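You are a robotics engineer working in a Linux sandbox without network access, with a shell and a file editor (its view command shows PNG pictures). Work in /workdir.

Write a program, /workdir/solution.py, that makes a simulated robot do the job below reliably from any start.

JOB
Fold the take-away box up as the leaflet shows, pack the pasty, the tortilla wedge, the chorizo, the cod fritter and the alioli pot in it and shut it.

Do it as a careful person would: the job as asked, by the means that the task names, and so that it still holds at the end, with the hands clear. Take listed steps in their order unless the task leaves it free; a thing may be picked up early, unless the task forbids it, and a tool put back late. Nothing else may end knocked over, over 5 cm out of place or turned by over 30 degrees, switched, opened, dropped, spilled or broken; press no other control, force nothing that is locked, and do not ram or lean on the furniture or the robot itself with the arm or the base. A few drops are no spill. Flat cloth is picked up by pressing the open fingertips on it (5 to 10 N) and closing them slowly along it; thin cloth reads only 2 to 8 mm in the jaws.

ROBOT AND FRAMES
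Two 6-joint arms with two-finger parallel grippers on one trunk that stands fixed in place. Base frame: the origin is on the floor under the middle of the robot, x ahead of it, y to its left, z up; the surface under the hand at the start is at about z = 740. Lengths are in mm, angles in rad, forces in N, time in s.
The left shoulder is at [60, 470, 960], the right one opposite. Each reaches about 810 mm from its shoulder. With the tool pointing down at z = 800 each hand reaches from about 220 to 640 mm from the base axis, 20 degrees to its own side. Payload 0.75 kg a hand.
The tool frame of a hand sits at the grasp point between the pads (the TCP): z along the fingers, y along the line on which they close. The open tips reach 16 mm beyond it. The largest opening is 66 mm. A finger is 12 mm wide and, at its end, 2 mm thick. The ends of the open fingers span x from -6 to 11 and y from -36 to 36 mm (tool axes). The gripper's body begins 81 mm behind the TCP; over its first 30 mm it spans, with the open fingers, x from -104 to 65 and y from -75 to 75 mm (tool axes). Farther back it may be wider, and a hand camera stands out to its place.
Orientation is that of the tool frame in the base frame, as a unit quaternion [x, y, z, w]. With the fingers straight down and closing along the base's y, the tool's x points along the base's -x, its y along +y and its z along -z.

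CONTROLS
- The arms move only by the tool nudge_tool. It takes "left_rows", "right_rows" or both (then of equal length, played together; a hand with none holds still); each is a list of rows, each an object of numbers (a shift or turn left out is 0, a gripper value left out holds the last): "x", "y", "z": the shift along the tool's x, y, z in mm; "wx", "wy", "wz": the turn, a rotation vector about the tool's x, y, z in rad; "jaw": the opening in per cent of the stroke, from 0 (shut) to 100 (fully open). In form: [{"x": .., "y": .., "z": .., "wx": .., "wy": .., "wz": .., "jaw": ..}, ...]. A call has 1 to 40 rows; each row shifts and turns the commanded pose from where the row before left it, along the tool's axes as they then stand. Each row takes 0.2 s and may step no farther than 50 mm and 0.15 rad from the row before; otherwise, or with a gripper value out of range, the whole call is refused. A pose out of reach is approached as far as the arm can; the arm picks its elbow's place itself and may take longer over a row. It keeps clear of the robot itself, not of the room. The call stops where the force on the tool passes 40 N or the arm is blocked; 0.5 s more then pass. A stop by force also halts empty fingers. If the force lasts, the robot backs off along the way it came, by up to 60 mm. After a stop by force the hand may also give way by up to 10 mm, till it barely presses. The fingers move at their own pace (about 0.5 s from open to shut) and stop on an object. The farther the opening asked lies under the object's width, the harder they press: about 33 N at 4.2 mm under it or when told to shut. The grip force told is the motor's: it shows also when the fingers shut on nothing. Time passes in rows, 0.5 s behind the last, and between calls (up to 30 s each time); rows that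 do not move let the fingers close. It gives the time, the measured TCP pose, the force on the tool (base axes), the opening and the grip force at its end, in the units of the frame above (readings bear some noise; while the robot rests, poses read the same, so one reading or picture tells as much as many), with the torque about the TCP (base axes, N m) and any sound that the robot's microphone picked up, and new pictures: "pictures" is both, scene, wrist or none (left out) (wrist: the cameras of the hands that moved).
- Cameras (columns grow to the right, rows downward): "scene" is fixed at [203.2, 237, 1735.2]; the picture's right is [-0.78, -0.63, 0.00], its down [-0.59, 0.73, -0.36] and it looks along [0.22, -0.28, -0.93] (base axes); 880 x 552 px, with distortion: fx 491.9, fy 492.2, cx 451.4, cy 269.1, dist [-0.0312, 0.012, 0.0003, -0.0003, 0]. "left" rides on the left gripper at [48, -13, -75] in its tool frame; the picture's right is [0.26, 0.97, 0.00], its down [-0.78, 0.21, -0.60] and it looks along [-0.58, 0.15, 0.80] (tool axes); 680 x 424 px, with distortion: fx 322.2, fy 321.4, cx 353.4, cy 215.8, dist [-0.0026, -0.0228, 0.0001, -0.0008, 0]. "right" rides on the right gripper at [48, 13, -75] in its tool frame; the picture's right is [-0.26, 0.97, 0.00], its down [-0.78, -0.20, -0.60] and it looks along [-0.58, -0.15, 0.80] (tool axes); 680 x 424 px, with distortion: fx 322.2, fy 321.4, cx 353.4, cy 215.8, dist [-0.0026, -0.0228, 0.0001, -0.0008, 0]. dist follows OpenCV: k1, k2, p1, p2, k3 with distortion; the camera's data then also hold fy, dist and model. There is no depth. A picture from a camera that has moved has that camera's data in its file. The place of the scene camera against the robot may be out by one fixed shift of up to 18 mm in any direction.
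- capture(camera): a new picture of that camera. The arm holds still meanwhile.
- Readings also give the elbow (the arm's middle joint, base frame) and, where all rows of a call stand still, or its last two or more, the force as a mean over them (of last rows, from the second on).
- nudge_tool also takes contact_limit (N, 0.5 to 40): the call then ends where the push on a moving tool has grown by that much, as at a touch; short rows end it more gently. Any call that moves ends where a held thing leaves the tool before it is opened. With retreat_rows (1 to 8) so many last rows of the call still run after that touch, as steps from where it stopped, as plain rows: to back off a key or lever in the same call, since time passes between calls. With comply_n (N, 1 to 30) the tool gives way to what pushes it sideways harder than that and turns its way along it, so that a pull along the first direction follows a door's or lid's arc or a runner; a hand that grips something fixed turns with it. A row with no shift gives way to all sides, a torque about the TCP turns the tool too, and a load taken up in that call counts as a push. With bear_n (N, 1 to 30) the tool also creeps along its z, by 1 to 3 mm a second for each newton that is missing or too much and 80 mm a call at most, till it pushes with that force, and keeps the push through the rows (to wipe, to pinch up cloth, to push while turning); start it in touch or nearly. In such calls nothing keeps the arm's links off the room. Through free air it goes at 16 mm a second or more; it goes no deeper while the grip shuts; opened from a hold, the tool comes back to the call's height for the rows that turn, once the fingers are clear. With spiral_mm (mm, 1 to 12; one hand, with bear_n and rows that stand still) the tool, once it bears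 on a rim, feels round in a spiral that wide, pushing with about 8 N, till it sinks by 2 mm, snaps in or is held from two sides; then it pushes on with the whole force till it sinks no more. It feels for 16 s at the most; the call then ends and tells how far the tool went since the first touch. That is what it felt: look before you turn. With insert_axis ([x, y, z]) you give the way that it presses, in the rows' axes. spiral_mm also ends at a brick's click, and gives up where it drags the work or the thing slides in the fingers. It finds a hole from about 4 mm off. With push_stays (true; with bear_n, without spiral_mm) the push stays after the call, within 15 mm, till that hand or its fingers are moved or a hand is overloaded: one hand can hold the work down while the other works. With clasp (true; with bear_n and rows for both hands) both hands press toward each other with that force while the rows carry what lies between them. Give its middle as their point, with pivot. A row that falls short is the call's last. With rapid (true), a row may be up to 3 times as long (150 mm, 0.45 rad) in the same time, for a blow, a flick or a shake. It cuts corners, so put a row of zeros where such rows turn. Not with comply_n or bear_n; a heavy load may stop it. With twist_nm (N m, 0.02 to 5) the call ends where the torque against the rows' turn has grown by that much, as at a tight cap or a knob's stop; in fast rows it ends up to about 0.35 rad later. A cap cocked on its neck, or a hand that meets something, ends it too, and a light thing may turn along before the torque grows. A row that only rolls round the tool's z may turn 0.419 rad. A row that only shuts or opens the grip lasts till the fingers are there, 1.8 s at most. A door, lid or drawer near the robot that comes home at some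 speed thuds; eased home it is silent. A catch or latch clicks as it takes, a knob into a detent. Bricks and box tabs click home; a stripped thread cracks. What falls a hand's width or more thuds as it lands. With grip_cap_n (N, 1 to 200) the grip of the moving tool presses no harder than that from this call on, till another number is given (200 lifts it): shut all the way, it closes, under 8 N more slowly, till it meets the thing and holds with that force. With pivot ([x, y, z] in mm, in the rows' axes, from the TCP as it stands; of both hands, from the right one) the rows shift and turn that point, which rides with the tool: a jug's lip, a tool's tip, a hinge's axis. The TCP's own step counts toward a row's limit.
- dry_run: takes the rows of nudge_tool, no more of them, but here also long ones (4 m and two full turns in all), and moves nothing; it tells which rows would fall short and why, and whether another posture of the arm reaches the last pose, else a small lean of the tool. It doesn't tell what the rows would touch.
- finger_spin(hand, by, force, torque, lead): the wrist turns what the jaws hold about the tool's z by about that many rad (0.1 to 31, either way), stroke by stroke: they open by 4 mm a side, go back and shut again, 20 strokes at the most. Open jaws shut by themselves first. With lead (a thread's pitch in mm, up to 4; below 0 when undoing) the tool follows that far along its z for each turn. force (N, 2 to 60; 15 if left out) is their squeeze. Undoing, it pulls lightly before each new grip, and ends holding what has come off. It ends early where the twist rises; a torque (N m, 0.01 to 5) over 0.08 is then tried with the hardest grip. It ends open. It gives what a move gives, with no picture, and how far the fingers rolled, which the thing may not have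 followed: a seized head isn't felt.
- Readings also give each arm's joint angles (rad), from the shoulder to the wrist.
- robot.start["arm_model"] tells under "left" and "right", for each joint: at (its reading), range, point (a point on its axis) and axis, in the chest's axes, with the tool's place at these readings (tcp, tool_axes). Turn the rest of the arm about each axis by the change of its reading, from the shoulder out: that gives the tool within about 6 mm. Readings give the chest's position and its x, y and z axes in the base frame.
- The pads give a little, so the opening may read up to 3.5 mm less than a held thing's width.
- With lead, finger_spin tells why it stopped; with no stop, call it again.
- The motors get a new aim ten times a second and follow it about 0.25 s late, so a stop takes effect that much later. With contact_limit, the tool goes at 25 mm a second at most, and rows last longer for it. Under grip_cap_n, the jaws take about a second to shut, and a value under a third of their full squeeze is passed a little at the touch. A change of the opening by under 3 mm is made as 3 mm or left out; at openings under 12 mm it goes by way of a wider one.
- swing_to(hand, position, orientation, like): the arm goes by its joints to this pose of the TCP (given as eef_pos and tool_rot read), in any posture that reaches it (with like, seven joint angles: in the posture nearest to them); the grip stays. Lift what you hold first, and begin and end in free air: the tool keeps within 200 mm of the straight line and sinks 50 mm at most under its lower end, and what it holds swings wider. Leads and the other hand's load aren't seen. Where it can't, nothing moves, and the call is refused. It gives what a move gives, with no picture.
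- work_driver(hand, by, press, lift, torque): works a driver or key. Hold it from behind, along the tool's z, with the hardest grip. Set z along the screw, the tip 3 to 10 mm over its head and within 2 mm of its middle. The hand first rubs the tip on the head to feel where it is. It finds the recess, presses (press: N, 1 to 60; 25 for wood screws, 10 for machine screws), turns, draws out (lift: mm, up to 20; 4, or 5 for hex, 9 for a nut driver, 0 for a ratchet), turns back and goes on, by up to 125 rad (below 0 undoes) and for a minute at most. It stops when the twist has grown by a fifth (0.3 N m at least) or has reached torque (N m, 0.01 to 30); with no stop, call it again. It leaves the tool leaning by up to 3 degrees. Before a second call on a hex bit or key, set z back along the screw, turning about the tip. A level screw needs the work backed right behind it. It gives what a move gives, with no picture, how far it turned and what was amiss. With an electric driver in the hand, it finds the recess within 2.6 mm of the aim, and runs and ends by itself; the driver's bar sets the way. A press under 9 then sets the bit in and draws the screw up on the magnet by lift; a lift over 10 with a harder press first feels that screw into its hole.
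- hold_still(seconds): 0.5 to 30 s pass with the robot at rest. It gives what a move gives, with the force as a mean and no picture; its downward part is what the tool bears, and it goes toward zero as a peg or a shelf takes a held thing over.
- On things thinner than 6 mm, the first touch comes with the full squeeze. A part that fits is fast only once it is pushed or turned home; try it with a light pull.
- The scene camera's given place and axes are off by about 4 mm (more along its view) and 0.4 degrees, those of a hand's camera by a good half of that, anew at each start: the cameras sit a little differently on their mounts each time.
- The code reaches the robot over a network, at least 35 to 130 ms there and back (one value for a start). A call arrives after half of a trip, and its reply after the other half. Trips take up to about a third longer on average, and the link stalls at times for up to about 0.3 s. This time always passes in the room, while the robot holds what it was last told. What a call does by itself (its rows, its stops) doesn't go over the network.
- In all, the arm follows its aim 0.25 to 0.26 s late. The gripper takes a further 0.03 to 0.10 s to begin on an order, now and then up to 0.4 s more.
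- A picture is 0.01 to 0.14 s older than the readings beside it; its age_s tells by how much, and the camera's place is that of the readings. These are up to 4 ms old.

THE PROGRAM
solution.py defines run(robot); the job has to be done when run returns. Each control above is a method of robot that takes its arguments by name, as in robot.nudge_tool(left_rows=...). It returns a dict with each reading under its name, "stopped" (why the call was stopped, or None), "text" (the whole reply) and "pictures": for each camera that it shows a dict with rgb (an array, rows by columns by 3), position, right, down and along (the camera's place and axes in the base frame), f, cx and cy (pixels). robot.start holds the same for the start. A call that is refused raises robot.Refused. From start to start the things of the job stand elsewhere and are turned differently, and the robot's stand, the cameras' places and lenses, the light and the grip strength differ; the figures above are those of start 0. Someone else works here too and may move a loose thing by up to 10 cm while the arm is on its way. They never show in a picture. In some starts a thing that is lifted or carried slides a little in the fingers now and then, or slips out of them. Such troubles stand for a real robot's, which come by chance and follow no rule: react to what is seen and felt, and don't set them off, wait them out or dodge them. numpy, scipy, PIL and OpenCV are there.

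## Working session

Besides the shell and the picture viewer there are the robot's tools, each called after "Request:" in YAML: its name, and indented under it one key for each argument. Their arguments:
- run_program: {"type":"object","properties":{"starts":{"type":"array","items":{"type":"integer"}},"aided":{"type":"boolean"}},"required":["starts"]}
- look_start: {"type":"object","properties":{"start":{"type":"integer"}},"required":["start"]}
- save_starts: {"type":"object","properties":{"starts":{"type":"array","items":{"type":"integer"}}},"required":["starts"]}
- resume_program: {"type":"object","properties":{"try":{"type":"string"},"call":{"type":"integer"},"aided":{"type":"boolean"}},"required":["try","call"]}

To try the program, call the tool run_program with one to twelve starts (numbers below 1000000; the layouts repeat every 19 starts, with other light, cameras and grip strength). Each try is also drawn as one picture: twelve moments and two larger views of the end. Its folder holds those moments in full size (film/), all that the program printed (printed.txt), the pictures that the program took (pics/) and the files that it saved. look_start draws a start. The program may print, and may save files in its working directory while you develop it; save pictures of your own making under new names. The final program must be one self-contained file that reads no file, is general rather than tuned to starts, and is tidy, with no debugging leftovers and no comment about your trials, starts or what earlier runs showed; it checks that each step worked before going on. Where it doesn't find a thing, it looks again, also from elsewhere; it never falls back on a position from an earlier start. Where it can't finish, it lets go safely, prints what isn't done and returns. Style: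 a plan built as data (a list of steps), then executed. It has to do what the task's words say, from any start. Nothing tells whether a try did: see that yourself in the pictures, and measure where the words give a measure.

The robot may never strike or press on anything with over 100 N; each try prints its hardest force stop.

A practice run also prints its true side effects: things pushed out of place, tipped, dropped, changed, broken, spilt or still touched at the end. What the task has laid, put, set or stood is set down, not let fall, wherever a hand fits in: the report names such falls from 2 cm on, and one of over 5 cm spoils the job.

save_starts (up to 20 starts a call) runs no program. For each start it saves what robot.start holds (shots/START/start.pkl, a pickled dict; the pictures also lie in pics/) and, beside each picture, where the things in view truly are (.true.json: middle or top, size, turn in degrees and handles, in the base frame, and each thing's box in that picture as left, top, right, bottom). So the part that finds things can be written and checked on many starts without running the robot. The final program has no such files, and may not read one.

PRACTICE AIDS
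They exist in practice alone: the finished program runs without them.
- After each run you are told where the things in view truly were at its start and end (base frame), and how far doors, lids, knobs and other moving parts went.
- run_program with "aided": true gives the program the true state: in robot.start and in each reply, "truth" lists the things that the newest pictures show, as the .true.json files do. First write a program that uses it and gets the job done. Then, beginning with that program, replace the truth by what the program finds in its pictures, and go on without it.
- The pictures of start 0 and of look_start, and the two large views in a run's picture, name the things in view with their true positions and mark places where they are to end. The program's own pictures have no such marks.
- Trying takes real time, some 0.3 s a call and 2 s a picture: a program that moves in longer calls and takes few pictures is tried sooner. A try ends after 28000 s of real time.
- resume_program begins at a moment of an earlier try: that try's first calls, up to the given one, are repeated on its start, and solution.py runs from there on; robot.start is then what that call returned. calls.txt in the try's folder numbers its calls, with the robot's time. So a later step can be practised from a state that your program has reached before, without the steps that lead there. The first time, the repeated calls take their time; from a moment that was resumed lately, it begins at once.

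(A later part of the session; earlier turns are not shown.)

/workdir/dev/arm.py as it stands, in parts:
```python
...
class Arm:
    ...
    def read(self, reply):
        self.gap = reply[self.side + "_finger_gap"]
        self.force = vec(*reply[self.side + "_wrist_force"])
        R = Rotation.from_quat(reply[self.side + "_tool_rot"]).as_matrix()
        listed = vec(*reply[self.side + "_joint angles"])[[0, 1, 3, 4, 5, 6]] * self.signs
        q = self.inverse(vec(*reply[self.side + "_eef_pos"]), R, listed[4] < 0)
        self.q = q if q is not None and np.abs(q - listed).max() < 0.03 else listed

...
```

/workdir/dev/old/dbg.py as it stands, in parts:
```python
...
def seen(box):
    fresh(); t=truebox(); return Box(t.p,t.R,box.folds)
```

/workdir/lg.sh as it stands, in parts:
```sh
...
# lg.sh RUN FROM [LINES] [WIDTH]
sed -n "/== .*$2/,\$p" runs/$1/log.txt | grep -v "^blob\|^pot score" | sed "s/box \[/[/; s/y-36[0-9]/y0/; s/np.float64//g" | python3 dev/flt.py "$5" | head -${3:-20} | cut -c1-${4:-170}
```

```bash
cd /workdir; cat dev/arm.py
```

```text
"""Folds the take-away box, packs the five foods in it and shuts it."""
import copy
import itertools
import re
from collections import Counter
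from contextlib import suppress
from typing import Callable, NamedTuple

import cv2
import numpy as np
from scipy.ndimage import map_coordinates
from scipy.optimize import least_squares
from scipy.spatial.transform import Rotation

# ---------------------------------------------------------------- geometry

EX, EY, EZ = np.eye(3)
TABLE = 740.0
rad = np.radians


class Trouble(Exception):
    """A step can't be done."""


def vec(*v):
    return np.array(v, float)


def unit(v):
    return np.asarray(v, float) / np.linalg.norm(v)


def turn(v):
    return cv2.Rodrigues(np.asarray(v, float))[0]


def turn_vector(R):
    return Rotation.from_matrix(R).as_rotvec()


def rx(a):
    c, s = np.cos(a), np.sin(a)
    return np.array([[1, 0, 0], [0, c, -s], [0, s, c]])


def ry(a):
    c, s = np.cos(a), np.sin(a)
    return np.array([[c, 0, s], [0, 1, 0], [-s, 0, c]])


def rz(a):
    c, s = np.cos(a), np.sin(a)
    return np.array([[c, -s, 0], [s, c, 0], [0, 0, 1]])


def wrap(a):
    return (a + np.pi) % (2 * np.pi) - np.pi


def block_distance(points, low, high):
    return np.linalg.norm(np.maximum(np.maximum(low - points, points - high), 0), axis=-1)


def axes(z, y):
    """Tool axes with the fingers along z, closing as nearly along y as may be."""
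    z = unit(z)
    y = unit(np.asarray(y, float) - z * np.dot(y, z))
    return np.stack([np.cross(y, z), y, z], 1)


def hand(closing, lean=0.0, toward=0.0):
    """Tool axes, in degrees: pointing down and closing along one bearing, then pointed toward another."""
    upright = axes(-EZ, rz(rad(closing)) @ EX)
    return turn(-(rz(rad(toward)) @ EY) * rad(lean)) @ upright


def camera_place(picture):
    """The place and axes (right, down, along) that are given with a picture."""
    u, _, v = np.linalg.svd(np.transpose([picture["right"], picture["down"], picture["along"]]))
    return vec(*picture["position"]), u @ v


# ---------------------------------------------------------------- the arms

JOINT_RANGE = np.array([[-3.054, 3.054], [-1.815, 1.2217], [0.035, 3.107],
                        [-3.054, 3.054], [-1.8326, 2.199], [-3.054, 3.054]])
UPPER_ARM, FOREARM, WRIST_TO_TCP = vec(59.55, 0, 300), 300.0, 199.7
COMPLIANCE = vec(7.6, 3.2, 3.0, 14, 4.5, 30) / 1000  # rad per N m
OPEN = 66.0


def fingertip(finger, gap):
    """Middle of a fingertip's inner edge in the tool frame; finger is -1, 1, or 0 for the point between."""
    return vec(4.2, finger * max(gap / 2 - 0.4, 0), 16)


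def hand_balls(gap):
    """Balls that enclose the hand, in the tool frame: middle and radius."""
    fingers = [(x, side * (gap / 2 + y), z, r) for side in (-1, 1)
               for x, y, z, r in ((4, 2, 11, 6), (4, 5, -4, 11), (2, 9, -26, 17), (0, 12, -55, 23))]
    body = [(0, y, -103, 30) for y in (-48, 0, 48)] + [(48, y, -80, 22) for y in (-15, 15)]
    return np.array(fingers + body + [(-45, 0, -108, 30), (-78, 0, -108, 28), (0, 0, -150, 40)], float)


class Pose(NamedTuple):
    """A point of the tool (local) is to be at this point, with these axes and this opening, and to push so hard."""
    point: np.ndarray
    axes: np.ndarray
    local: np.ndarray = fingertip(0, 0)
    gap: float = None
    push: np.ndarray = np.zeros(3)

    def raised(self, height):
        return self._replace(point=self.point + height * EZ)

    def drawn_back(self, length):
        return self._replace(point=self.point - length * self.axes[:, 2])


class Arm:
    """One arm: its kinematics, how it differs from its readings, and how it trails its command."""

    def __init__(self, side, reply):
        self.side = side
        model = reply["arm_model"][side]
        self.shoulder = vec(*model["point"][1]) + np.round(reply["chest position"], -1)
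        self.signs = vec(-1, 1, 1, -1, 1, -1) if side == "left" else np.ones(6)
        self.errors = np.zeros(15)  # joint offsets, shift of the base, shift and turn of the camera
        self.read(reply)
        self.take_command(self.q)
        (p, R), (lens, view) = self.forward(self.q), camera_place(reply["pictures"][side])
        self.mount = R.T @ (lens - p), R.T @ view

    def read(self, reply):
        self.gap = reply[self.side + "_finger_gap"]
        self.force = vec(*reply[self.side + "_wrist_force"])
        R = Rotation.from_quat(reply[self.side + "_tool_rot"]).as_matrix()
        listed = vec(*reply[self.side + "_joint angles"])[[0, 1, 3, 4, 5, 6]] * self.signs
        q = self.inverse(vec(*reply[self.side + "_eef_pos"]), R, listed[4] < 0)
        self.q = q if q is not None and np.abs(q - listed).max() < 0.03 else listed

    def chain(self, q):
        """Points on the six axes, their directions, and the tool's pose."""
        waist = rz(q[0])
        upper = waist @ ry(q[1])
        fore = upper @ ry(q[2])
        rolled = fore @ rz(q[3])
        R = rolled @ ry(q[4]) @ rz(q[5])
        elbow = self.shoulder + upper @ UPPER_ARM
        wrist = elbow + fore[:, 2] * FOREARM
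        points = [self.shoulder, self.shoulder, elbow, wrist, wrist, wrist]
        directions = [EZ, waist[:, 1], waist[:, 1], fore[:, 2], rolled[:, 1], R[:, 2]]
        return points, directions, wrist + R[:, 2] * WRIST_TO_TCP, R

    def forward(self, q):
        return self.chain(q)[2:]

    def inverse(self, p, R, flipped=False):
        w = p - R[:, 2] * WRIST_TO_TCP - self.shoulder
        length, crook = np.linalg.norm(UPPER_ARM), np.arctan2(UPPER_ARM[0], UPPER_ARM[2])
        cosine = (w @ w - length ** 2 - FOREARM ** 2) / (2 * length * FOREARM)
        if abs(cosine) > 1:
            return None
        bend = np.arccos(cosine)
        q0 = np.arctan2(w[1], w[0])
        q1 = (np.arctan2(np.hypot(w[0], w[1]), w[2]) - crook
              - np.arctan2(FOREARM * np.sin(bend), length + FOREARM * cosine))
        M = (rz(q0) @ ry(q1 + bend + crook)).T @ R
        q3, q4, q5 = np.arctan2(M[1, 2], M[0, 2]), np.arccos(np.clip(M[2, 2], -1, 1)), np.arctan2(M[2, 1], -M[2, 0])
        if flipped:
            q3, q4, q5 = wrap(q3 + np.pi), -q4, wrap(q5 + np.pi)
        return vec(q0, q1, bend + crook, q3, q4, q5)

    def pose(self, q=None, errors=None):
        """Where the tool truly is at these readings."""
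        e = self.errors if errors is None else errors
        p, R = self.forward((self.q if q is None else q) + e[:6])
        return p + e[6:9], R

    def lens(self, errors=None):
        """Where the hand's camera truly sits in the tool frame."""
        e = self.errors if errors is None else errors
        return self.mount[0] + e[9:12], turn(e[12:15]) @ self.mount[1]

    def camera(self, q=None, errors=None):
        (p, R), (lens, view) = self.pose(q, errors), self.lens(errors)
        return p + R @ lens, R @ view

    def point(self, local):
        p, R = self.pose()
        return p + R @ local

    def balls(self, q, gap):
        points, _, p, R = self.chain(q + self.errors[:6])
        local = hand_balls(gap)
        middles = np.vstack([p + local[:, :3] @ R.T, np.linspace(points[3], points[2], 5)])
        return middles + self.errors[6:9], np.r_[local[:, 3], [40] * 5]

    def solve(self, p, R):
        """The readings that put the tool truly there, or None where the joints can't do it."""
        q = self.inverse(p - self.errors[6:9], R)
        if q is None:
            return None
        q = q - self.errors[:6]
        inside = np.minimum(q - JOINT_RANGE[:, 0], JOINT_RANGE[:, 1] - q).min() > 0.04
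        return q if inside and q[2] > 0.35 and q[4] > 0.12 else None

    def reach(self, p, R):
        q = self.solve(p, R)
        if q is None:
            raise Trouble(f"the {self.side} hand can't reach {np.round(p)}")
        return q

    def posture(self, pose):
        return self.solve(pose.point - pose.axes @ pose.local, pose.axes)

    def lag(self, q):
        """Reading minus command, per joint, while it turns forward and while it turns backward."""
        points, directions, _, R = self.chain(q)
        elbow, wrist = points[2], points[3]
        masses = [(0.79, 0.3 * self.shoulder + 0.7 * elbow), (0.73, 0.37 * elbow + 0.63 * wrist),
                  (0.72, wrist + 91 * R[:, 2] - 12 * R[:, 0])]
        out = np.cross(directions[1], EZ)
        shoulder = sum(m * (c - self.shoulder) @ out for m, c in masses) * 9.81e-3
        bend = sum(m * (c - elbow) @ out for m, c in masses[1:]) * 9.81e-3
        roll = 0.08 * np.cross(masses[2][1] - wrist, -EZ) @ directions[3]
        return (vec(-3, 1.5 + 0.5 * shoulder, -4 + bend, roll - 3, -3.8, -2.5) / 1000,
                vec(3, 4 + 4.25 * shoulder, -1.2 + 5.9 * max(bend, 0), roll + 3, 3.8, 2.5) / 1000)

    def strain(self, q, point, push):
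        """How far the joints give when the tool pushes at this point."""
        points, directions = self.chain(q)[:2]
        return COMPLIANCE * [d @ np.cross(point - a, push) / 1000 for a, d in zip(points, directions)]

    def plan(self, q, point=None, push=np.zeros(3)):
        """The joint command under which the soft joints run on to these readings and push so hard."""
        strained = q if point is None else q + self.strain(q, point, push)
        self.heading = np.clip(self.heading + (strained - self.strained) / 0.003, 0, 1)
        self.aim, self.strained, self.pushed_at, self.push = q, strained, point, push
        ahead, behind = self.lag(strained)
        return strained - behind + self.heading * (behind - ahead)

    def take_command(self, q):
        """Notes a joint command that was reached by other means than a known path."""
        ahead, behind = self.lag(q)
        self.command, self.aim, self.strained, self.pushed_at, self.push = q, self.q, self.q, None, np.zeros(3)
        self.heading = np.clip((behind - (self.q - q)) / (behind - ahead), 0, 1)

    def step(self, command):
        """The shift and turn from the present command to this one, in the tool's axes."""
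        (p, R), (P, Q) = self.forward(self.command), self.forward(command)
        return R.T @ (P - p), turn_vector(R.T @ Q)

    def row(self, command, gap):
        row = dict(zip(("x", "y", "z", "wx", "wy", "wz"), map(float, np.concatenate(self.step(command)))))
        if gap is not None:
            row["jaw"] = float(np.clip(gap / OPEN * 100, 0, 100))
        self.command = command
        return row
```

```bash
cd /workdir; cat dev/see.py
```

```text
# ---------------------------------------------------------------- seeing

def table_colour(picture):
    rgb = np.reshape(picture["rgb"], (-1, 3))
    return np.median(rgb[rgb[:, 2] >= np.percentile(rgb[:, 2], 94)], 0)


class View:
    """A picture, sorted into card and table, and the true place of its camera; white is how that camera shows the table."""

    def __init__(self, picture, place, white):
        self.place = place
        self.focal, self.centre = vec(picture["f"], picture.get("fy", picture["f"])), vec(picture["cx"], picture["cy"])
        self.distortion = picture.get("dist", np.zeros(5))
        rgb = cv2.GaussianBlur(np.asarray(picture["rgb"], np.float32), (0, 0), 0.7)
        self.colour = rgb / np.float32(white * max(table_colour(picture)[2] / white[2], 0.75))
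        smooth = cv2.GaussianBlur(self.colour, (0, 0), 1.0)
        self.light = smooth.mean(2)
        self.tint = (smooth[..., 0] - smooth[..., 2]) / (smooth.sum(2) + 0.03)
        card = (self.tint > 0.07) & (self.tint < 0.3) & (self.light > 0.16)
        self.kind = card * np.float32(1) - ((self.tint < 0.055) & (self.light > 0.45))  # card 1, table -1, else 0

    def moved(self, place):
        view = copy.copy(self)
        view.place = place
        return view

    def project(self, points):
        """The pixels of these points; those that lie far out of view are drawn in toward it."""
        local = (points - self.place[0]) @ self.place[1]
        xy = local[..., :2] / np.maximum(local[..., 2:], 10)
        r2 = np.minimum((xy ** 2).sum(-1, keepdims=True), 2.0)
        k1, k2, p1, p2, k3 = self.distortion
        skew = 2 * (xy @ vec(p2, p1))[..., None] * xy + r2 * vec(p2, p1)
        return (xy * (1 + r2 * (k1 + r2 * (k2 + r2 * k3))) + skew) * self.focal + self.centre

    def ground(self, pixels, height):
        """The points at this height that these pixels show."""
        matrix = np.array([[self.focal[0], 0, self.centre[0]], [0, self.focal[1], self.centre[1]], [0, 0, 1]])
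        xy = cv2.undistortPoints(np.reshape(pixels, (-1, 1, 2)).astype(float), matrix, vec(*self.distortion))[:, 0]
        rays = np.c_[xy, np.ones(len(xy))] @ self.place[1].T
        return self.place[0] + rays * (height - self.place[0][2]) / rays[:, 2:]


def sample(image, pixels):
    return map_coordinates(image, [pixels[..., 1], pixels[..., 0]], order=1)


def rim_points():
    """Points round each panel of the flat blank, on both faces: the panel's number, the point, and its edge's way."""
    found = []
    for number, (parent, point, out, outline) in enumerate(PANELS.values()):
        for a, b in zip(outline, np.roll(outline, -1, 0)):
            if parent and abs(((a + b) / 2 - point[:2]) @ out[:2]) < 1:
                continue  # the edge along its own crease tells nothing of a panel
            length = np.linalg.norm(b - a)
            way = (b - a) / max(length, 1)
            found += [[number, *(a + way * t), 0, *way, 0] for t in np.arange(4, length - 3, 6)]
    found = np.array(found)
    return np.tile(found[:, 0].astype(int), 2), np.vstack([found[:, 1:4], found[:, 1:4] + CARD * EZ]), np.tile(found[:, 4:], (2, 1))


RIM_PANEL, RIM_POINT, RIM_WAY = rim_points()


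def rim_places(box, which, along=0.0):
    shifts, turns = map(np.array, zip(*map(box.frame, PANELS)))
    panels = RIM_PANEL[which]
    return shifts[panels] + np.einsum("nij,nj->ni", turns[panels], RIM_POINT[which] + along * RIM_WAY[which])


class Edges(NamedTuple):
    """Rim points of the box, their pixels in a picture, and the outward normals there."""
    which: np.ndarray
    pixels: np.ndarray
    normals: np.ndarray

    def misfit(self, view, box):
        return ((view.project(rim_places(box, self.which)) - self.pixels) * self.normals).sum(1)


def silhouette(view, box):
    mask = np.zeros(view.kind.shape, np.float32)
    for name, (*_, corners) in PANELS.items():
        for z in (0, CARD):
            pixels = view.project(box.place(np.c_[corners, np.full(len(corners), z)], name))
            cv2.fillPoly(mask, [np.round(np.clip(pixels, -3000, 3000) * 8).astype(np.int32)], 1, shift=3)
    return mask


def outline(view, box):
    """Where the box ought to stand out against its background."""
    mask = silhouette(view, box)
    which = np.arange(len(RIM_PANEL))
    pixels = view.project(rim_places(box, which))
    ways = view.project(rim_places(box, which, 1.0)) - pixels
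    normals = ways[:, ::-1] * (1, -1) / (np.linalg.norm(ways, axis=1)[:, None] + 1e-9)
    normals *= np.where(sample(mask, pixels + 5 * normals) > sample(mask, pixels - 5 * normals), -1, 1)[:, None]
    outermost = ((pixels - np.roll(pixels, len(pixels) // 2, 0)) * normals).sum(1) >= 0
    free = sum(sample(mask, pixels + k * normals) for k in (2.5, 5, 8)) < 0.2
    framed = ((pixels > 6) & (pixels < np.subtract(mask.shape[::-1], 7))).all(1)
    keep = outermost & free & framed & (sample(mask, pixels - 4 * normals) > 0.9)
    return Edges(which[keep], pixels[keep], normals[keep])


def strongest_step(score, pixels, normals, reach):
    """For profiles taken every half pixel along the normals: which have a peak, and at which pixel."""
    offsets = np.arange(-reach, reach + 0.1, 0.5)
    k = np.clip((score * (1 - 0.6 * np.abs(offsets) / reach)).argmax(1), 1, len(offsets) - 2)
    before, peak, after = (score[np.arange(len(k)), k + d] for d in (-1, 0, 1))
    fine = np.clip(0.5 * (before - after) / np.minimum(before - 2 * peak + after, -1e-6), -1, 1)
    return np.minimum(before, after) > 0, pixels + normals * (offsets[k] + fine / 2)[:, None]


def profiles(image, pixels, normals, reach, shift):
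    return sample(image, pixels[:, None] + normals[:, None] * (np.arange(-reach, reach + 0.1, 0.5) + shift)[:, None])


def find_edges(view, box, reach):
    """The steps from card to table that lie within reach of the box's outline, in pixels."""
    which, pixels, normals = outline(view, box)

    def along(image, shift):
        return profiles(image, pixels, normals, reach, shift)

    blue = view.colour[..., 2]
    step = along(blue, 0.7) - along(blue, -0.7) + along(view.tint, -1) - along(view.tint, 1)
    good, pixels = strongest_step(step * (along(view.kind, -3.5) > 0.5) * (along(view.kind, 3) < -0.5), pixels, normals, reach)
    return Edges(which[good], pixels[good], normals[good])


def settle(residuals, x, spread, scale):
    """Robust least squares for values that are thought to lie within their spread of zero."""
    for _ in range(4):
        r = residuals(x)
        slopes = np.transpose([residuals(x + d) - r for d in np.diag(spread) / 1000]) * 1000
        weights = 0.25 / (scale ** 2 + r ** 2)
        normal = slopes.T @ (slopes * weights[:, None]) + np.eye(len(x))
        x = x - spread * np.linalg.solve(normal, slopes.T @ (weights * r) + x / spread)
    return x


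def align(state, spread, reaches):
    """Fits the values for which state gives the box and the views of it, from coarse to fine."""
    x = np.zeros(len(spread))
    for reach in reaches:
        box, views = state(x)
        found = [find_edges(view, box, reach) for view in views]

        def residuals(values):
            box, views = state(values)
            return np.concatenate([edges.misfit(view, box) for edges, view in zip(found, views)])

        x = settle(residuals, x, spread, reach / 6)
    return x, found


def agreement(view, box):
    """How many points of the outline the picture bears out, and how many it belies."""
    _, pixels, normals = outline(view, box)
    inside, outside = sample(view.kind, pixels - 4 * normals), sample(view.kind, pixels + 4 * normals)
    return np.sum((inside > 0.5) & (outside < -0.5)), np.sum((inside < -0.5) | (outside > 0.5))


def search(views, box, reach):
    """The box shifted within reach and turned to where its outline parts card from table best."""
    span, turns = np.arange(-reach, reach + 1, 10.0), np.arange(-36, 37, 4)
    shifts = np.stack(np.meshgrid(span, span, [0.0]), -1).reshape(-1, 1, 3)
    scores = np.zeros((len(turns), len(shifts)))
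    for view in views:
        which, pixels, normals = (values[::4] for values in outline(view, box))
        points = rim_places(box, which)
        depth = (points - view.place[0]) @ view.place[1][:, 2:]
        across = normals @ view.place[1][:, :2].T * (depth > 0)
        for k, angle in enumerate(turns):
            for side in (-1, 1):
                probes = box.p + (points + 9 * side * across - box.p) @ rz(rad(angle)).T
                scores[k] -= side * sample(view.kind, view.project(probes + shifts)).sum(1)
    k, i = np.unravel_index(scores.argmax(), scores.shape)
    return Box(box.p + shifts[i, 0], rz(rad(turns[k])) @ box.R, box.folds)


def fit_box(views, box, spreads):
    """The box as the views show it; spreads tells by how many degrees each crease may be out."""

    def state(x):
        folds = {name: box.folds.get(name, 0) + change for name, change in zip(spreads, x[3:])}
        return Box(box.p + vec(x[0], x[1], 0), rz(rad(x[2])) @ box.R, folds), views

    return state(align(state, vec(12, 12, 4, *spreads.values()), (30, 18, 10, 5, 3))[0])[0]


def fit_camera(view, box, shift, swing):
    """The view with its camera put where the flat blank shows it to be, and the edges that show it."""
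    p, R = view.place

    def state(x):
        return box, [view.moved((p + x[:3], turn(x[3:]) @ R))]

    reaches = [reach for reach in (50, 35, 20, 10, 5, 3) if reach <= swing * 1000 + 14]
    x, (edges,) = align(state, np.repeat((shift, swing), 3), reaches)
    return state(x)[1][0], edges


def finger_rims():
    """Points on the edges of the open fingers that a hand's camera sees, with the edges' ways and the fingers' middles."""
    points, ways, middles = [], [], []
    for side in (-1, 1):
        y = fingertip(1, OPEN)[1]
        for start, way, count in (((-0.6, y, 16), (-0.354, 0.096, -1), 16), ((-0.6, y, 16), (0.53, 0, 0), 8),
                                  ((8.9, y + 2.9, 16), (0.21, 0.4, -1), 16)):
            points += [(vec(*start) + 2 * k * vec(*way)) * (1, side, 1) for k in range(1, count + 1)]
            ways += [vec(*way) * (1, side, 1)] * count
            middles += [vec(3.5, side * y, 0)] * count
    return np.array(points), np.array(ways), np.array(middles)


def finger_misfit(arm, views):
    """A function that tells, for errors of the arm, how far the fingers would show from where they do."""
    points, ways, middles = finger_rims()
    light = np.mean([view.colour.mean(2) for view in views], 0)

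    def misfit(errors):
        return ((views[0].moved(arm.lens(errors)).project(points) - found) * normals).sum(1)[good]

    errors = np.zeros(len(ARM_SPREAD))
    for reach in (16, 8, 3):
        view = views[0].moved(arm.lens(errors))
        pixels = view.project(points)
        normals = (view.project(points + ways) - pixels)[:, ::-1] * (1, -1)
        normals *= (np.sign(((pixels - view.project(middles)) * normals).sum(1)) / np.linalg.norm(normals, axis=1))[:, None]
        step = profiles(light, pixels, normals, reach, 0.7) - profiles(light, pixels, normals, reach, -0.7)
        good, found = strongest_step(step * (step > 0.03) * (profiles(light, pixels, normals, reach, -3) < 0.3), pixels, normals, reach)
        errors = settle(misfit, errors, ARM_SPREAD, reach / 6)
    return misfit


ARM_SPREAD = vec(0.02, 0.01, 0.01, 0.04, 0.04, 0.04, 6, 6, 6, 2.5, 2.5, 2.5, 0.004, 0.004, 0.004)


def fit_arm(arm, sights, box, unsure):
    """The arm's errors and the blank's place that explain the sights (readings, view, edges), and what they leave over."""
    fingers = finger_misfit(arm, [view for _, view, _ in sights])

    def blank(x):
        return Box(box.p + vec(x[-3], x[-2], 0), rz(rad(x[-1])) @ box.R)

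    def outlines(x):
        return np.concatenate([edges.misfit(view.moved(arm.camera(q, x)), blank(x)) for q, view, edges in sights])

    x, spread = np.r_[arm.errors, 0, 0, 0], np.r_[ARM_SPREAD, vec(15, 15, 1) * unsure]
    for scale in (20, 4, 1.5):
        x = settle(lambda x: np.r_[outlines(x), fingers(x) * 2 * scale], x, spread, scale)
    return x[:-3], blank(x), np.percentile(np.abs(outlines(x)), 75)


def mismatch(view, box):
    """The area, in square millimetres, in which the picture shows card for table or table for card."""
    mask = silhouette(view, box)
    wrong = np.where(mask > 0, view.kind < -0.5, view.kind > 0.5).astype(np.uint8)
    scale = np.linalg.norm(box.p - view.place[0]) / view.focal[0]
    return cv2.erode(wrong, np.ones((3, 3), np.uint8)).sum() * scale ** 2


def scan_fold(views, box, panel):
    """The box with this crease at the angle that the views bear out best, or as it is if they bear that out as well."""

    def cost(shape):
        return sum(mismatch(view, shape) for view in views)

    best = min((box.folded({panel: angle}) for angle in range(0, 110, 8)), key=cost)
    note('scan', short(panel), best.folds[panel], round(cost(box) - cost(best)), end=';')
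    return best if cost(best) < cost(box) - 200 else box
```

```bash
cd /workdir; cat dev/lid.py dev/pack.py
```

```text
# ---------------------------------------------------------------- folding the lid

def pin(bench, arm):
    """Holds the floor down with both fingertips, leaning away from the lid, unless the hand does so already."""
    if not arm.push.any():
        poses = [Pose(bench.box.place((0, -30, CARD)), R, vec(-0.6 if R[2, 0] > 0 else 8.9, 0, 16), OPEN)
                 for R in (bench.box.R @ hand(closing, 28, -90) for closing in (0, 180))]
        bench.press(arm, max(poses, key=lambda pose: bench.ease(arm, [pose])), 24)


def raise_back(bench):
    """With the floor pinned, the right hand works the back wall up by way of the lid, and then lets go of that."""
    right = bench.right
    box, flap = bring(bench, 395, 140)

    def at(wall, lid, bend):
        return flap(box.folded({"back": wall, "lid": lid, "flap": bend}))

    pin(bench, bench.left); say('pinned')
    now = [box.folds.get(panel, 0) for panel in ("back", "lid", "flap")]
    bench.line(right, sweep(at, [now, (25, 36, 0), (58, 25, -9)], 3.5)); say('top', right)
    bench.call("hold_still", seconds=3)
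    bench.line(right, sweep(at, [(58, 25, -9), (28, 28, 0)], 3.5)); say('down', right)
    last = at(28, 28, 0)._replace(gap=OPEN)
    bench.line(right, [last] * 3 + [last.drawn_back(45)], loose=True); say('free', right)
    bench.box, bench.way_down = box.folded({"back": 20, "lid": 25, "flap": 0}), []
    bench.lift_off(bench.left)
    park(bench, right)


def lid_place(bench, x=395):
    """Where the box stands with its front to the right, for the work on the lid."""
    return bench.box.lying(x, max(30, bench.tray + 125), -180)


def turn_round(bench):
    """Turns the box by a side wall, the lid passing on the robot's side, till its front faces the food."""
    arm, box, goal = bench.left, bench.box, lid_place(bench)

    def at(b, z, gap=None):
        return Pose(b.place((97, -45, z)), b.R @ hand(180), gap=gap)

    start = (box.yaw - 90) % -360 + 90
    turned = goal.p[0], max(goal.p[1], min(box.p[1], 110)), -180
    way = [box.lying(x + (440 - x) * np.sin(rad(yaw)) ** 2, y, yaw) for x, y, yaw in np.linspace((*box.p[:2], start), turned, 25)]
    bench.approach(arm, at(box, 90, 40))
    bench.line(arm, [at(box, 24)], step=15)
    bench.line(arm, [at(box, 24, 0)] * 3, grip_cap_n=200); say('shut')
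    check_grip(arm, "side")
    for part in np.array_split(np.array(way + [goal]), 4):
        bench.line(arm, [at(b, 27) for b in part])
        bench.box = part[-1]
    bench.line(arm, [at(goal, 24)] + [at(goal, 24, 40)] * 3 + [at(goal, 95)], step=15); say('free')
    bench.vantage = 400, 100, 68
    if not lies_at(bench.look("lid"), goal, 20, 8):
        raise Trouble("the box has not come round")


def slanted(panel, edge, bearing, inner):
    """A grip that comes over this point of a panel's edge."""
    return Grip(panel, tuple(vec(*edge) + 23 * (rz(rad(bearing)) @ EX)[:2]), bearing, inner)


def fold_on_lid(bench, choices):
    """Folds a wing or the flap by the grip and to the angle, of those given, that suit the left arm best."""
    arm = bench.left
    pin(bench, bench.right)
    box = bench.look()

    def merit(choice):
        grip, top = choice
        poses = [grip.pose(box, back=45)] + [grip.pose(box.folded({grip.panel: a})) for a in steps(0, top, by=10)]
        return min(bench.ease(arm, poses), 1) + top / 25

    grip, top = max(choices, key=merit); note('ease %.1f' % (merit((grip, top)) - top / 25), grip, top)
    first, rest = box.folds.get(grip.panel, 0), 0.55 * top

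    def at(angle, **options):
        return grip.pose(box.folded({grip.panel: angle}), **options)

    bench.travel(arm, at(first, back=45, gap=50), box)
    bench.line(arm, [at(first)], step=15)
    bench.line(arm, [at(first, gap=0)] * 3); say('shut')
    check_grip(arm, grip.panel)
    bench.line(arm, [at(a) for a in steps(first, top)], step=30); say('over')
    bench.call("hold_still", seconds=3)
    bench.line(arm, [at(a) for a in steps(top, rest + 8, by=6)] + [at(rest + 4, gap=30), at(rest), at(rest, back=50)],
               step=30, loose=True); say('free')
    bench.box = box.folded({grip.panel: rest})


def fold_wing(bench, wing, sign):
    fold_on_lid(bench, [(slanted(wing, (sign * 128, -323), 90 + sign * 15, inner), 132) for inner in (1, -1)])


def fold_flap(bench):
    fold_on_lid(bench, [(slanted("flap", (x, -382.5), 90 + slant, inner), top)
                        for top in (138, 125) for slant in (30, 20, 40) for x in (-45, 0) for inner in (1, -1)])


def nip_wing(bench, wing, sign):
    """Takes the wing and the lid by their outer faces and presses the crease between them, so that it stays square."""
    arm, box = bench.left, bench.box
    pin(bench, bench.right)

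    def poses(inner):
        def at(angle, wide, back):
            shape = box.folded({wing: angle})
            a, b = shape.place((sign * 120, -300, -wide), wing), shape.place((sign * 64, -300, -wide), "lid")
            down, inward = shape.frame("lid")[1][:, 1], unit((a + b) / 2 - shape.place((sign * 92, -300, CARD / 2), "lid"))
            R = axes(np.cos(rad(22)) * down + np.sin(rad(22)) * inward, inner * (a - b))
            return Pose((a + b) / 2 - back * R[:, 2], R, gap=min(np.linalg.norm(a - b) + 0.8, OPEN))

        rest = box.folds[wing]
        return ([at(rest, 12, 70)], sweep(at, [(rest, 12, 70), (rest, 12, 0), (rest, 0, 0), (164, 0, 0)], (5, 4, 15)),
                sweep(at, [(164, 0, 0), (100, 3, 0), (92, 12, 0), (92, 12, 70)], (12, 6, 25)))

    (ready,), fold, leave = max(map(poses, (1, -1)), key=lambda parts: bench.ease(arm, sum(parts, [])))
    bench.travel(arm, ready, box)
    bench.line(arm, fold, step=30, loose=True); say('nipped')
    bench.call("hold_still", seconds=3)
    bench.line(arm, leave, step=30, loose=True); say('free')
    bench.box = box.folded({wing: 91})


def draw_near(bench):
    """Takes the pinned box along over the table, to where the right hand reaches all of it."""
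    arm, goal = bench.right, lid_place(bench, 370)
    pin(bench, arm)
    pose = riding(arm, bench.box)
    beyond = goal.lying(*(goal.p + 8 * unit(goal.p - bench.box.p))[:2], goal.yaw)
    bench.line(arm, [pose(beyond, 0.7 * arm.push)], step=10)
    bench.box = goal
    bench.lift_off(arm)
    park(bench, arm)
    if not lies_at(bench.look(), goal, 22, 8):
        raise Trouble("the box has not come along")


# ---------------------------------------------------------------- packing

TRAY_FLOOR = TABLE + 4
LIFT = 58  # takes a food over the walls of the box


class Food(NamedTuple):
    length: float
    width: float
    hue: float  # from 0 for red to 1 for yellow
    widest: tuple  # the heights between which it has about its full outline
    hold: float  # the height of the fingertips that take it
    slot: tuple  # its place on the floor of the box


POT = "alioli pot"
FOODS = {POT: Food(49, 49, None, (31, 31), 12, (41, -50)),
         "cod fritter": Food(56, 41, 0.52, (10, 19), 5, (-43, -50)),
         "pasty": Food(72, 39, 0.59, (3, 9), 2, (44, 35)),
         "tortilla wedge": Food(79, 40, 0.68, (19, 26), 5, (-44, 34)),
         "chorizo": Food(80, 27, 0.2, (8, 17), 5, (-2, -13))}


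class Spot(NamedTuple):
    """Where a food stands, and the bearing of its length in degrees."""
    point: np.ndarray
    bearing: float


def top_view(view, image, middle, reach, height):
    """The image laid out on a level plane, a millimetre to a cell."""
    span = np.arange(-reach, reach + 1.0)
    points = np.stack(np.meshgrid(span + middle[0], span + middle[1], [TRAY_FLOOR + height]), -1)[:, :, 0]
    return sample(image, view.project(points))


def find_pot(view, middle, reach):
    """The pot is known by the green word on its white lid."""
    green, light, kind = (top_view(view, image, middle, reach, FOODS[POT].widest[1])
                          for image in (view.colour[..., 1] - view.colour[..., 0], view.light, view.kind))
    stroke = np.ones((13, 13), np.uint8)
    paper = cv2.morphologyEx(light, cv2.MORPH_CLOSE, stroke) + 0.05
    ink = np.maximum(cv2.morphologyEx(np.maximum(green, 0), cv2.MORPH_TOPHAT, stroke) / paper - 0.015, 0) * (light < 0.85 * paper)
    r = np.hypot(*np.mgrid[-29:30, -29:30])
    disc, ring, lid, beyond = (band / band.sum() for band in (r < 19, abs(r - 21) < 1.3, abs(r - 22.5) < 2, abs(r - 27) < 2))
    score = cv2.filter2D(ink, -1, disc - ring) * (cv2.filter2D((kind < -0.5).astype(np.float32), -1, ring) > 0.93)
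    note('pot score %.4f' % score.max())
    if score.max() < 0.0015:
        return None
    rim = np.where(score > 0.7 * score.max(), cv2.filter2D(paper, -1, lid - beyond), -1)
    return Spot(vec(*(np.unravel_index(rim.argmax(), rim.shape)[::-1] + middle[:2] - reach), TRAY_FLOOR), 90)


def food_mask(view, name, middle, reach):
    """Where, on the level plane, the picture shows food at all the heights at which this one is widest."""
    coloured = ((view.tint > 0.2) & (cv2.GaussianBlur(view.colour[..., 0], (0, 0), 1.0) > 0.25)).astype(np.float32)
    return np.all([top_view(view, coloured, middle, reach, height) > 0.5 for height in FOODS[name].widest], 0)


def find_food(view, name, middle, reach):
    """The spot of this food within reach of the middle, by its colour and size, or None."""
    if name == POT:
        return find_pot(view, middle, reach)
    red, green, blue = cv2.split(cv2.GaussianBlur(view.colour, (0, 0), 1.0))
    mask = food_mask(view, name, middle, reach)
    hues = top_view(view, (green - blue) / np.maximum(red - blue, 0.05), middle, reach, FOODS[name].widest[1])
    count, labels = cv2.connectedComponents(cv2.morphologyEx(mask.astype(np.uint8), cv2.MORPH_OPEN, np.ones((5, 5))))
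    best, least = None, 14
    for label in range(1, count):
        cells = np.argwhere(labels == label)[:, ::-1].astype(float)
        if len(cells) < 600:
            continue
        across, along = np.linalg.eigh(np.cov(cells.T))[1].T
        length, width, hue = np.ptp(cells @ along), np.ptp(cells @ across), np.median(hues[labels == label])
        costs = {other: ((length - food.length) / 5) ** 2 + ((width - food.width) / 4) ** 2 + ((hue - food.hue) / 0.06) ** 2
                 for other, food in FOODS.items() if other != POT}
        note('blob', round(length), round(width), round(hue, 2), min(costs, key=costs.get), round(min(costs.values())), end='; ')
        if min(costs, key=costs.get) == name and costs[name] < least:
            waist = cells[np.abs((cells - cells.mean(0)) @ along) < 5] @ across
            centre = along * (cells @ along).mean() + across * (waist.min() + waist.max()) / 2
            best = Spot(vec(*(centre + middle[:2] - reach), TRAY_FLOOR), np.degrees(np.arctan2(along[1], along[0])) % 180)
            least = costs[name]
    return best


def seek(bench, names):
    """Looks for these foods with the right hand's camera: first where they were or beside the blank, then farther round."""
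    known = [bench.foods[name].point for name in names if name in bench.foods]
    middle = np.mean(known, 0) if known else vec(bench.edge + 210, -240, TABLE)
    wanted = list(names)
    for shift in ((0, 0, 0), (60, -50, 0), (-60, 50, 0), (0, 150, 0), (0, 280, 0)):
        target = middle + shift
        bench.watch(bench.right, target, 310, 180, 74)
        view = bench.views(bench.right)[0]
        for name in list(wanted):
            spot = find_food(view, name, target, 210)
            if spot:
                bench.foods[name] = spot; tell(name, spot)
                wanted.remove(name)
        if not wanted:
            return
    raise Trouble(f"the {wanted[0]} is not to be seen")


def find_tray(bench):
    seek(bench, list(FOODS))
    bench.tray = np.median([spot.point[1] for spot in bench.foods.values()]) + 68
    park(bench, bench.right)


def slot_of(box, name):
    return Spot(box.place((*FOODS[name].slot, CARD)), (box.yaw + 90) % 180)


def is_packed(box, spot):
    return np.abs((spot.point - box.p) @ box.R)[:2].max() < 80


class Style(NamedTuple):
    """How a food is held: the jaws one way round or the other, leaning along it, and turned at the tray and at the box."""
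    flip: float
    lean: float
    turns: tuple

    def pose(self, spots, share, height, gap=None):
        """The fingertips across the food, so high above its foot, when it has come this share of the way."""
        point = (1 - share) * spots[0].point + share * spots[1].point
        bearing = np.interp(share, (0, 1), [spot.bearing + more for spot, more in zip(spots, self.turns)])
        return Pose(point + height * EZ, hand(bearing - 90 + self.flip, self.lean, bearing), gap=gap)


def best_style(bench, name, spots):
    """The way to hold this food that suits the arm best, all along from the one spot to the other."""
    arm, food, walls = bench.right, FOODS[name], bench.box.distances(but="floor")

    def merit(style):
        carried = [style.pose(spots, share, food.hold + LIFT) for share in np.linspace(0, 1, 9)]
        ends = [style.pose(spots, share, food.hold) for share in (0, 1)]
        ease = min(bench.ease(arm, ends[:1] + carried + ends[1:]), 1)
        for pose in ends if ease > -np.inf else ():
            points, sizes = arm.balls(arm.posture(pose), food.width + 6)
            ease = min(ease, 0.7 + (walls(points) - sizes).min() / 12)
        return ease - style.lean / 100

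    turns = itertools.product((-90, -75, -105), (0, 20, 45, -20, -45, -90)) if name == POT else ((0, 0), (180, 0), (-180, 0))
    style = max(itertools.starmap(Style, itertools.product((0, 180), (0, 10, 18, 25, 32), turns)), key=merit); note(style, merit(style))
    if merit(style) < -0.5:
        raise Trouble(f"the {name} is out of reach")
    return style


def pack(bench, name):
    """Takes one food with a light grip and sets it down in its place in the box."""
    arm, food = bench.right, FOODS[name]
    seek(bench, [name])
    if is_packed(bench.box, bench.foods[name]):
        return
    spots = [bench.foods[name], slot_of(bench.box, name)]
    style, low, high = best_style(bench, name, spots), food.hold - 1.5 * bench.grasps[name], food.hold + LIFT

    def at(share, height, gap=None):
        return style.pose(spots, share, height, gap)

    def overlooking(share):
        return at(share, high + 5, OPEN)._replace(local=fingertip(0, 0) - 15 * EX)

    bench.travel(arm, overlooking(0), bench.box)
    spots[1] = slot_of(bench.look(), name)
    for _ in range(3):
        before, seen = spots[0], find_food(bench.views(arm)[0], name, spots[0].point, 90)
        if seen is None:
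            raise Trouble(f"the {name} is no longer there")
        turned = (seen.bearing - before.bearing + 90) % 180 - 90
        spots[0] = bench.foods[name] = Spot(seen.point, before.bearing + turned); tell(name, seen)
        if np.linalg.norm(seen.point - before.point) < 8:
            break
        style = best_style(bench, name, spots)
        bench.travel(arm, overlooking(0), bench.box)
    bench.line(arm, [at(0, 45, min(food.width + 13, OPEN)), at(0, low + 10)], step=10)
    bench.line(arm, [at(0, low)] * 2, step=4); say('down', arm)
    bench.line(arm, [at(0, low, 0)] * 10, grip_cap_n=4); say('shut', arm)
    bench.grasps[name] += 1
    held = arm.gap
    if not 0.45 * food.width < held < food.width + 6:
        raise Trouble(f"the {name} is not in the hand")
    bench.way_down = [at(0, high), at(0, low)]
    bench.line(arm, [at(0, high)], step=10); say('lifted', arm)
    bench.line(arm, [at(share, high) for share in np.linspace(0, 1, 9)[1:]], step=15); say('over', arm)
    if arm.gap < 0.4 * food.width:
        raise Trouble(f"the {name} has left the hand")
    bench.foods[name], bench.way_down = spots[1], []
    bench.line(arm, [at(1, low + 10)], step=10, loose=True)
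    bench.line(arm, [at(1, low + 1)] * 2, step=3, loose=True); say('set', arm)
    bench.line(arm, [at(1, low + 1, arm.gap + 12)] * 4 + [at(1, high), overlooking(1)], step=10, grip_cap_n=200); say('free', arm)
    view = bench.views(arm)[0]
    seen = find_food(view, name, spots[1].point, 90)
    if seen and is_packed(bench.box, seen):
        bench.foods[name] = seen; tell(name, seen)
    elif name == POT or food_mask(view, name, spots[1].point, 6).mean() < 0.6:
        raise Trouble(f"the {name} is not to be seen in the box")
```

```bash
cd /workdir; ls view | head -30; grep -h "Style" runs/085_start*/log.txt | sed 's/np.float64//' | cut -c1-70 | awk '{k=NR%5; print k, $0}' | sort | cut -c1-60 | uniq -c | sort -k2,2 -k1,1nr | head -0; for s in 9 35 13; do grep -h "Style" runs/085_start$s/log.txt | cut -c1-64; done
```

```text
a.png
b.png
s1.png
s16.png
Style(flip=180, lean=18, turns=(-90, -45)) 0.8200000000000001
Style(flip=0, lean=25, turns=(0, 0)) 0.36807135358260656
Style(flip=0, lean=0, turns=(0, 0)) 0.9803331505252142
Style(flip=0, lean=10, turns=(0, 0)) 0.9
Style(flip=0, lean=10, turns=(0, 0)) 0.9
Style(flip=0, lean=10, turns=(-90, -45)) 0.9
Style(flip=0, lean=25, turns=(0, 0)) 0.5192772268949
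Style(flip=180, lean=0, turns=(0, 0)) 0.9254137604629281
Style(flip=0, lean=10, turns=(180, 0)) 0.9
Style(flip=0, lean=10, turns=(0, 0)) 0.9
Style(flip=180, lean=18, turns=(-90, -45)) 0.8200000000000001
Style(flip=180, lean=18, turns=(-90, -45)) 0.8200000000000001
Style(flip=0, lean=25, turns=(0, 0)) 0.35689795717881245
Style(flip=180, lean=0, turns=(0, 0)) 0.9407651874083377
Style(flip=0, lean=10, turns=(0, 0)) 0.9
Style(flip=0, lean=10, turns=(0, 0)) 0.9
```

View /workdir/runs/085_start24/film.png

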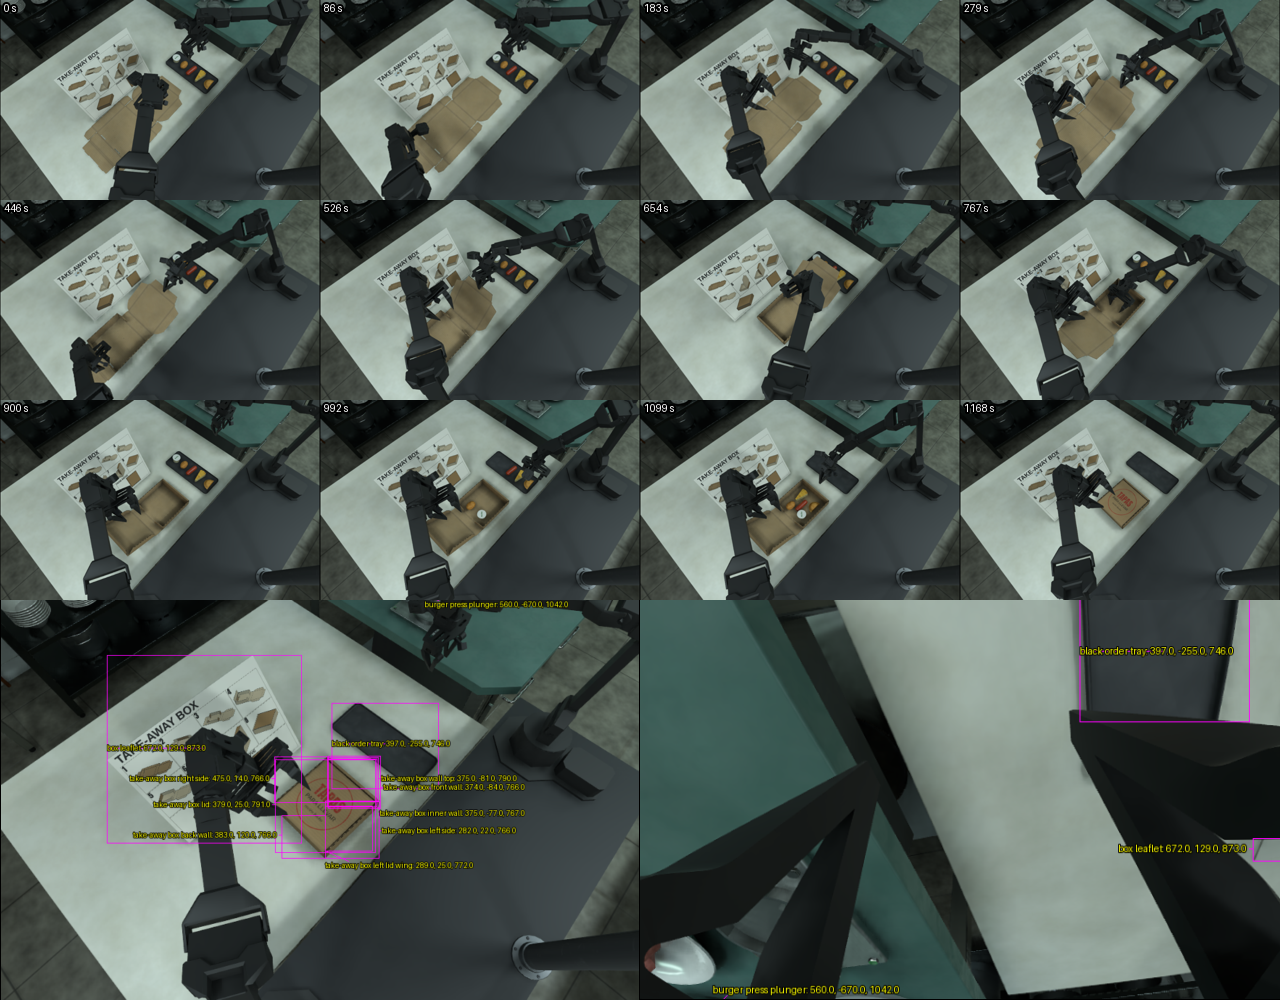

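```bash
cd /workdir; cat > dev/pk.py <<'E'
import re,sys,glob
for f in sys.argv[1:]:
    t=open(f'runs/{f}/log.txt').read(); out=[]
    for blk in t.split('== ')[1:]:
        if not blk.startswith('pack'): continue
        n=blk.split()[2][:4]; g=re.findall(r'  (shut|lifted|over|set) #.*?gap ([\d.]+)',blk)
        tail=blk.split('  free #')[-1]; seen=re.findall(r'food .*? d \[\s*(\S+)\s+(\S+)\s*\] (\S+) z (\d+)',tail)
        pre=re.findall(r'food .*? d \[\s*(\S+)\s+(\S+)\s*\]',blk.split('  down #')[0])
        out.append(f"{n} {'/'.join(str(round(float(x[1]))) for x in g if x[0] in('shut','set'))} e{pre[-1][0] if pre else ''} {'z'+seen[-1][3][1:] if seen else 'MASK'}")
    print(f[4:],' | '.join(out))
E
python3 dev/pk.py $(cd runs; ls -d 084_* 085_*); sed -n '/== pack the tortilla/,/== pack the chor/p' runs/084_start15/log.txt | sed 's/blob[^;]*; //g; s/box \[.*| gap/gap/' | cut -c1-130 | grep -v look
```

```text
start10 alio 44/44 e3.6 z58 | cod 34/34 e3.6 z57 | past 38/38 e4.1 z53 | tort 33/33 e4. z56 | chor 26/26 e4. z55
start13 alio 44/44 e1.9 z58 | cod 0/32/32 e2.4 z57 | past 38/38 e3.1 z53 | tort 32/32 e2.4 z56 | chor 26/26 e2.3 z55
start14 alio 44/44 e10.8 z58 | cod 35/35 e10.6 z57 | past 38/38 e10.5 z53 | tort 34/34 e10.7 z56 | chor 26/26 e9.6 z55
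start15 alio 45/45 e1.2 z58 | cod 35/35 e1.7 z57 | past 38/38 e1.2 z53 | tort 33/32/32/32 e0.8 z56 | chor 26/26 e2. z55
start17 alio 44/44 e8.1 z58 | cod 32/32 e8.4 z57 | past 38/38 e8.8 z53 | tort 33/33 e8.4 z56 | chor 26/26 e8.5 z55
start18 alio 44/44 e5.9 z58 | cod 34/34 e6.3 z57 | past 38/38 e6.7 z53 | tort 31/31 e5.9 MASK | chor 26/26 e6.8 z55
start4 alio 45/45 e3.5 z58 | cod 35/35 e2.7 z57 | past 38/38 e2.8 z53 | tort 32/32 e3. z56 | chor 26/26 e3.2 z55
start6 alio 44/44 e3.6 z58 | cod 35/35 e3.6 z57 | past 38/38 e4.3 z53 | tort 33/33 e3.4 z56 | chor 26/26 e3.2 z55
start8 alio 44/44 e-7.8 z58 | cod 34/34 e-7.2 z57 | past 38/38 e-7.5 z53 | tort 31/31 e-7.7 z56 | chor 26/26 e-7.3 z55
start9 
start10 alio 44/44 e3.2 z58 | cod 34/34 e3.3 z57 | past 38/38 e2.7 z53 | tort 33/33 e3.2 z56 | chor 26/26 e3.6 z55
start13 alio 44/44 e1.9 z58 | cod 34/34 e2.6 z57 | past 38/38 e2.6 z53 | tort 33/33 e2.3 z56 | chor 26/26 e2.1 z55
start20 alio 43/43 e-0.8 z58 | cod 32/32 e-1.9 z57 | past 38/38 e-2.2 z53 | tort 32/32 e-1.8 z56 | chor 26/26 e-1.6 z55
start21 alio 43/43 e-1.3 z58 | cod 33/33 e-1.3 z57 | past 38/38 e-1.1 z53 | tort 33/33 e-0.8 z56 | chor 26/26 e-0.8 z55
start22 alio 44/44 e-0.1 z58 | cod 34/34 e-0.7 z57 | past 38/38 e-1.2 z53 | tort 30/30 e-0.6 MASK | chor 26/26 e0. z55
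start24 alio 45/45 e-2.6 z58 | cod 33/33 e-2.2 z57 | past 38/37 e-2.2 z53 | tort 30/30 e-2. MASK | chor 26/26 e-1.9 z55
start31 alio 44/44 e6. z58 | cod 35/35 e5.7 z57 | past 38/38 e5.5 z53 | tort 33/33 e5.7 z56 | chor 26/26 e5.8 z55
start35 alio 45/45 e0.9 z58 | cod 33/33 e0. z57 | past 38/38 e-0. z53 | tort 32/32 e0.3 z56 | chor 26/26 e0.4 z55
start38 alio 45/45 e-1.8 z58 | cod 33/33 e-0.8 z57 | past 38/38 e-1.1 z53 | tort 31/31 e-0.7 MASK | chor 26/26 e0.1 z55
start9 alio 44/44 e-0.4 z58 | cod 33/33 e0.4 z57 | past 38/38 e0.3 z53 | tort 32/32 e0.1 z56 | chor 25/25 e0.7 z55
== pack the tortilla wedge #376 t=1048 real=1578
  food tortilla wedge [ 442.2 -315.4] 90 d [  2.2 -10.4] -0 z 757
Style(flip=180, lean=10, turns=(0, 0)) 0.9
TROUBLE the tortilla wedge is no longer there
  food tortilla wedge [ 392.  -325.5] 85 d [  1.  -10.5] -0 z 757
Style(flip=0, lean=10, turns=(0, 0)) 0.9
  food tortilla wedge [ 391.8 -325.4] 85 d [  0.8 -10.4] 0 z 757
  down #401 gap 52.8 F [-1 -1  3] gf 0 err [-1 -3 -1]
  shut #402 gap 33.3 F [-1  0  4] gf 4 err [-1 -2 -1]
  lifted #403 gap 33.3 F [ 0  0 -7] gf 4 err [ 1 -2  0]
   STOP #404 stopped in row 17 (right hand): the held thing left the tool; the commanded pose is now the measured one
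TROUBLE stopped in row 17 (right hand): the held thing left the tool; the commanded pose is now the measured one
  food tortilla wedge [ 404.4 -182.6] 89 d [ -1.6 -12.6] 1 z 753
Style(flip=0, lean=10, turns=(0, 0)) 0.9
  food tortilla wedge [ 407.  -178.5] 88 d [ 1.  -8.5] 0 z 753
  down #430 gap 52.5 F [-1 -1  4] gf 0 err [ 0 -1 -1]
  shut #431 gap 32.0 F [-2 -2  4] gf 4 err [ 0 -1 -1]
   STOP #432 stopped in row 6 (right hand): the held thing left the tool; the commanded pose is now the measured one
TROUBLE stopped in row 6 (right hand): the held thing left the tool; the commanded pose is now the measured one
  food tortilla wedge [ 406.1 -191.7] 88 d [  0.1 -10.7] -0 z 753
Style(flip=0, lean=10, turns=(0, 0)) 0.9
  food tortilla wedge [ 407.8 -189.3] 88 d [ 1.8 -8.3] 0 z 753
  down #454 gap 52.5 F [-1  0  3] gf 0 err [-1 -1 -1]
  shut #455 gap 32.3 F [-4 -2  5] gf 5 err [ 0 -2 -1]
  lifted #456 gap 32.0 F [ 0  0 -6] gf 4 err [ 1 -1 -1]
  over #457 gap 32.0 F [ -9 -11  -1] gf 4 err [-1  1  0]
  set #459 gap 32.0 F [-1 -2  6] gf 5 err [ 0 -1  2]
  free #460 gap 66.0 F [ -9 -13   0] gf 0 err [0 1 1]
  food tortilla wedge [416.8 -10.3] 89 d [ 0.8 -9.3] -0 z 756
== pack the chorizo #461 t=1206 real=1739
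```

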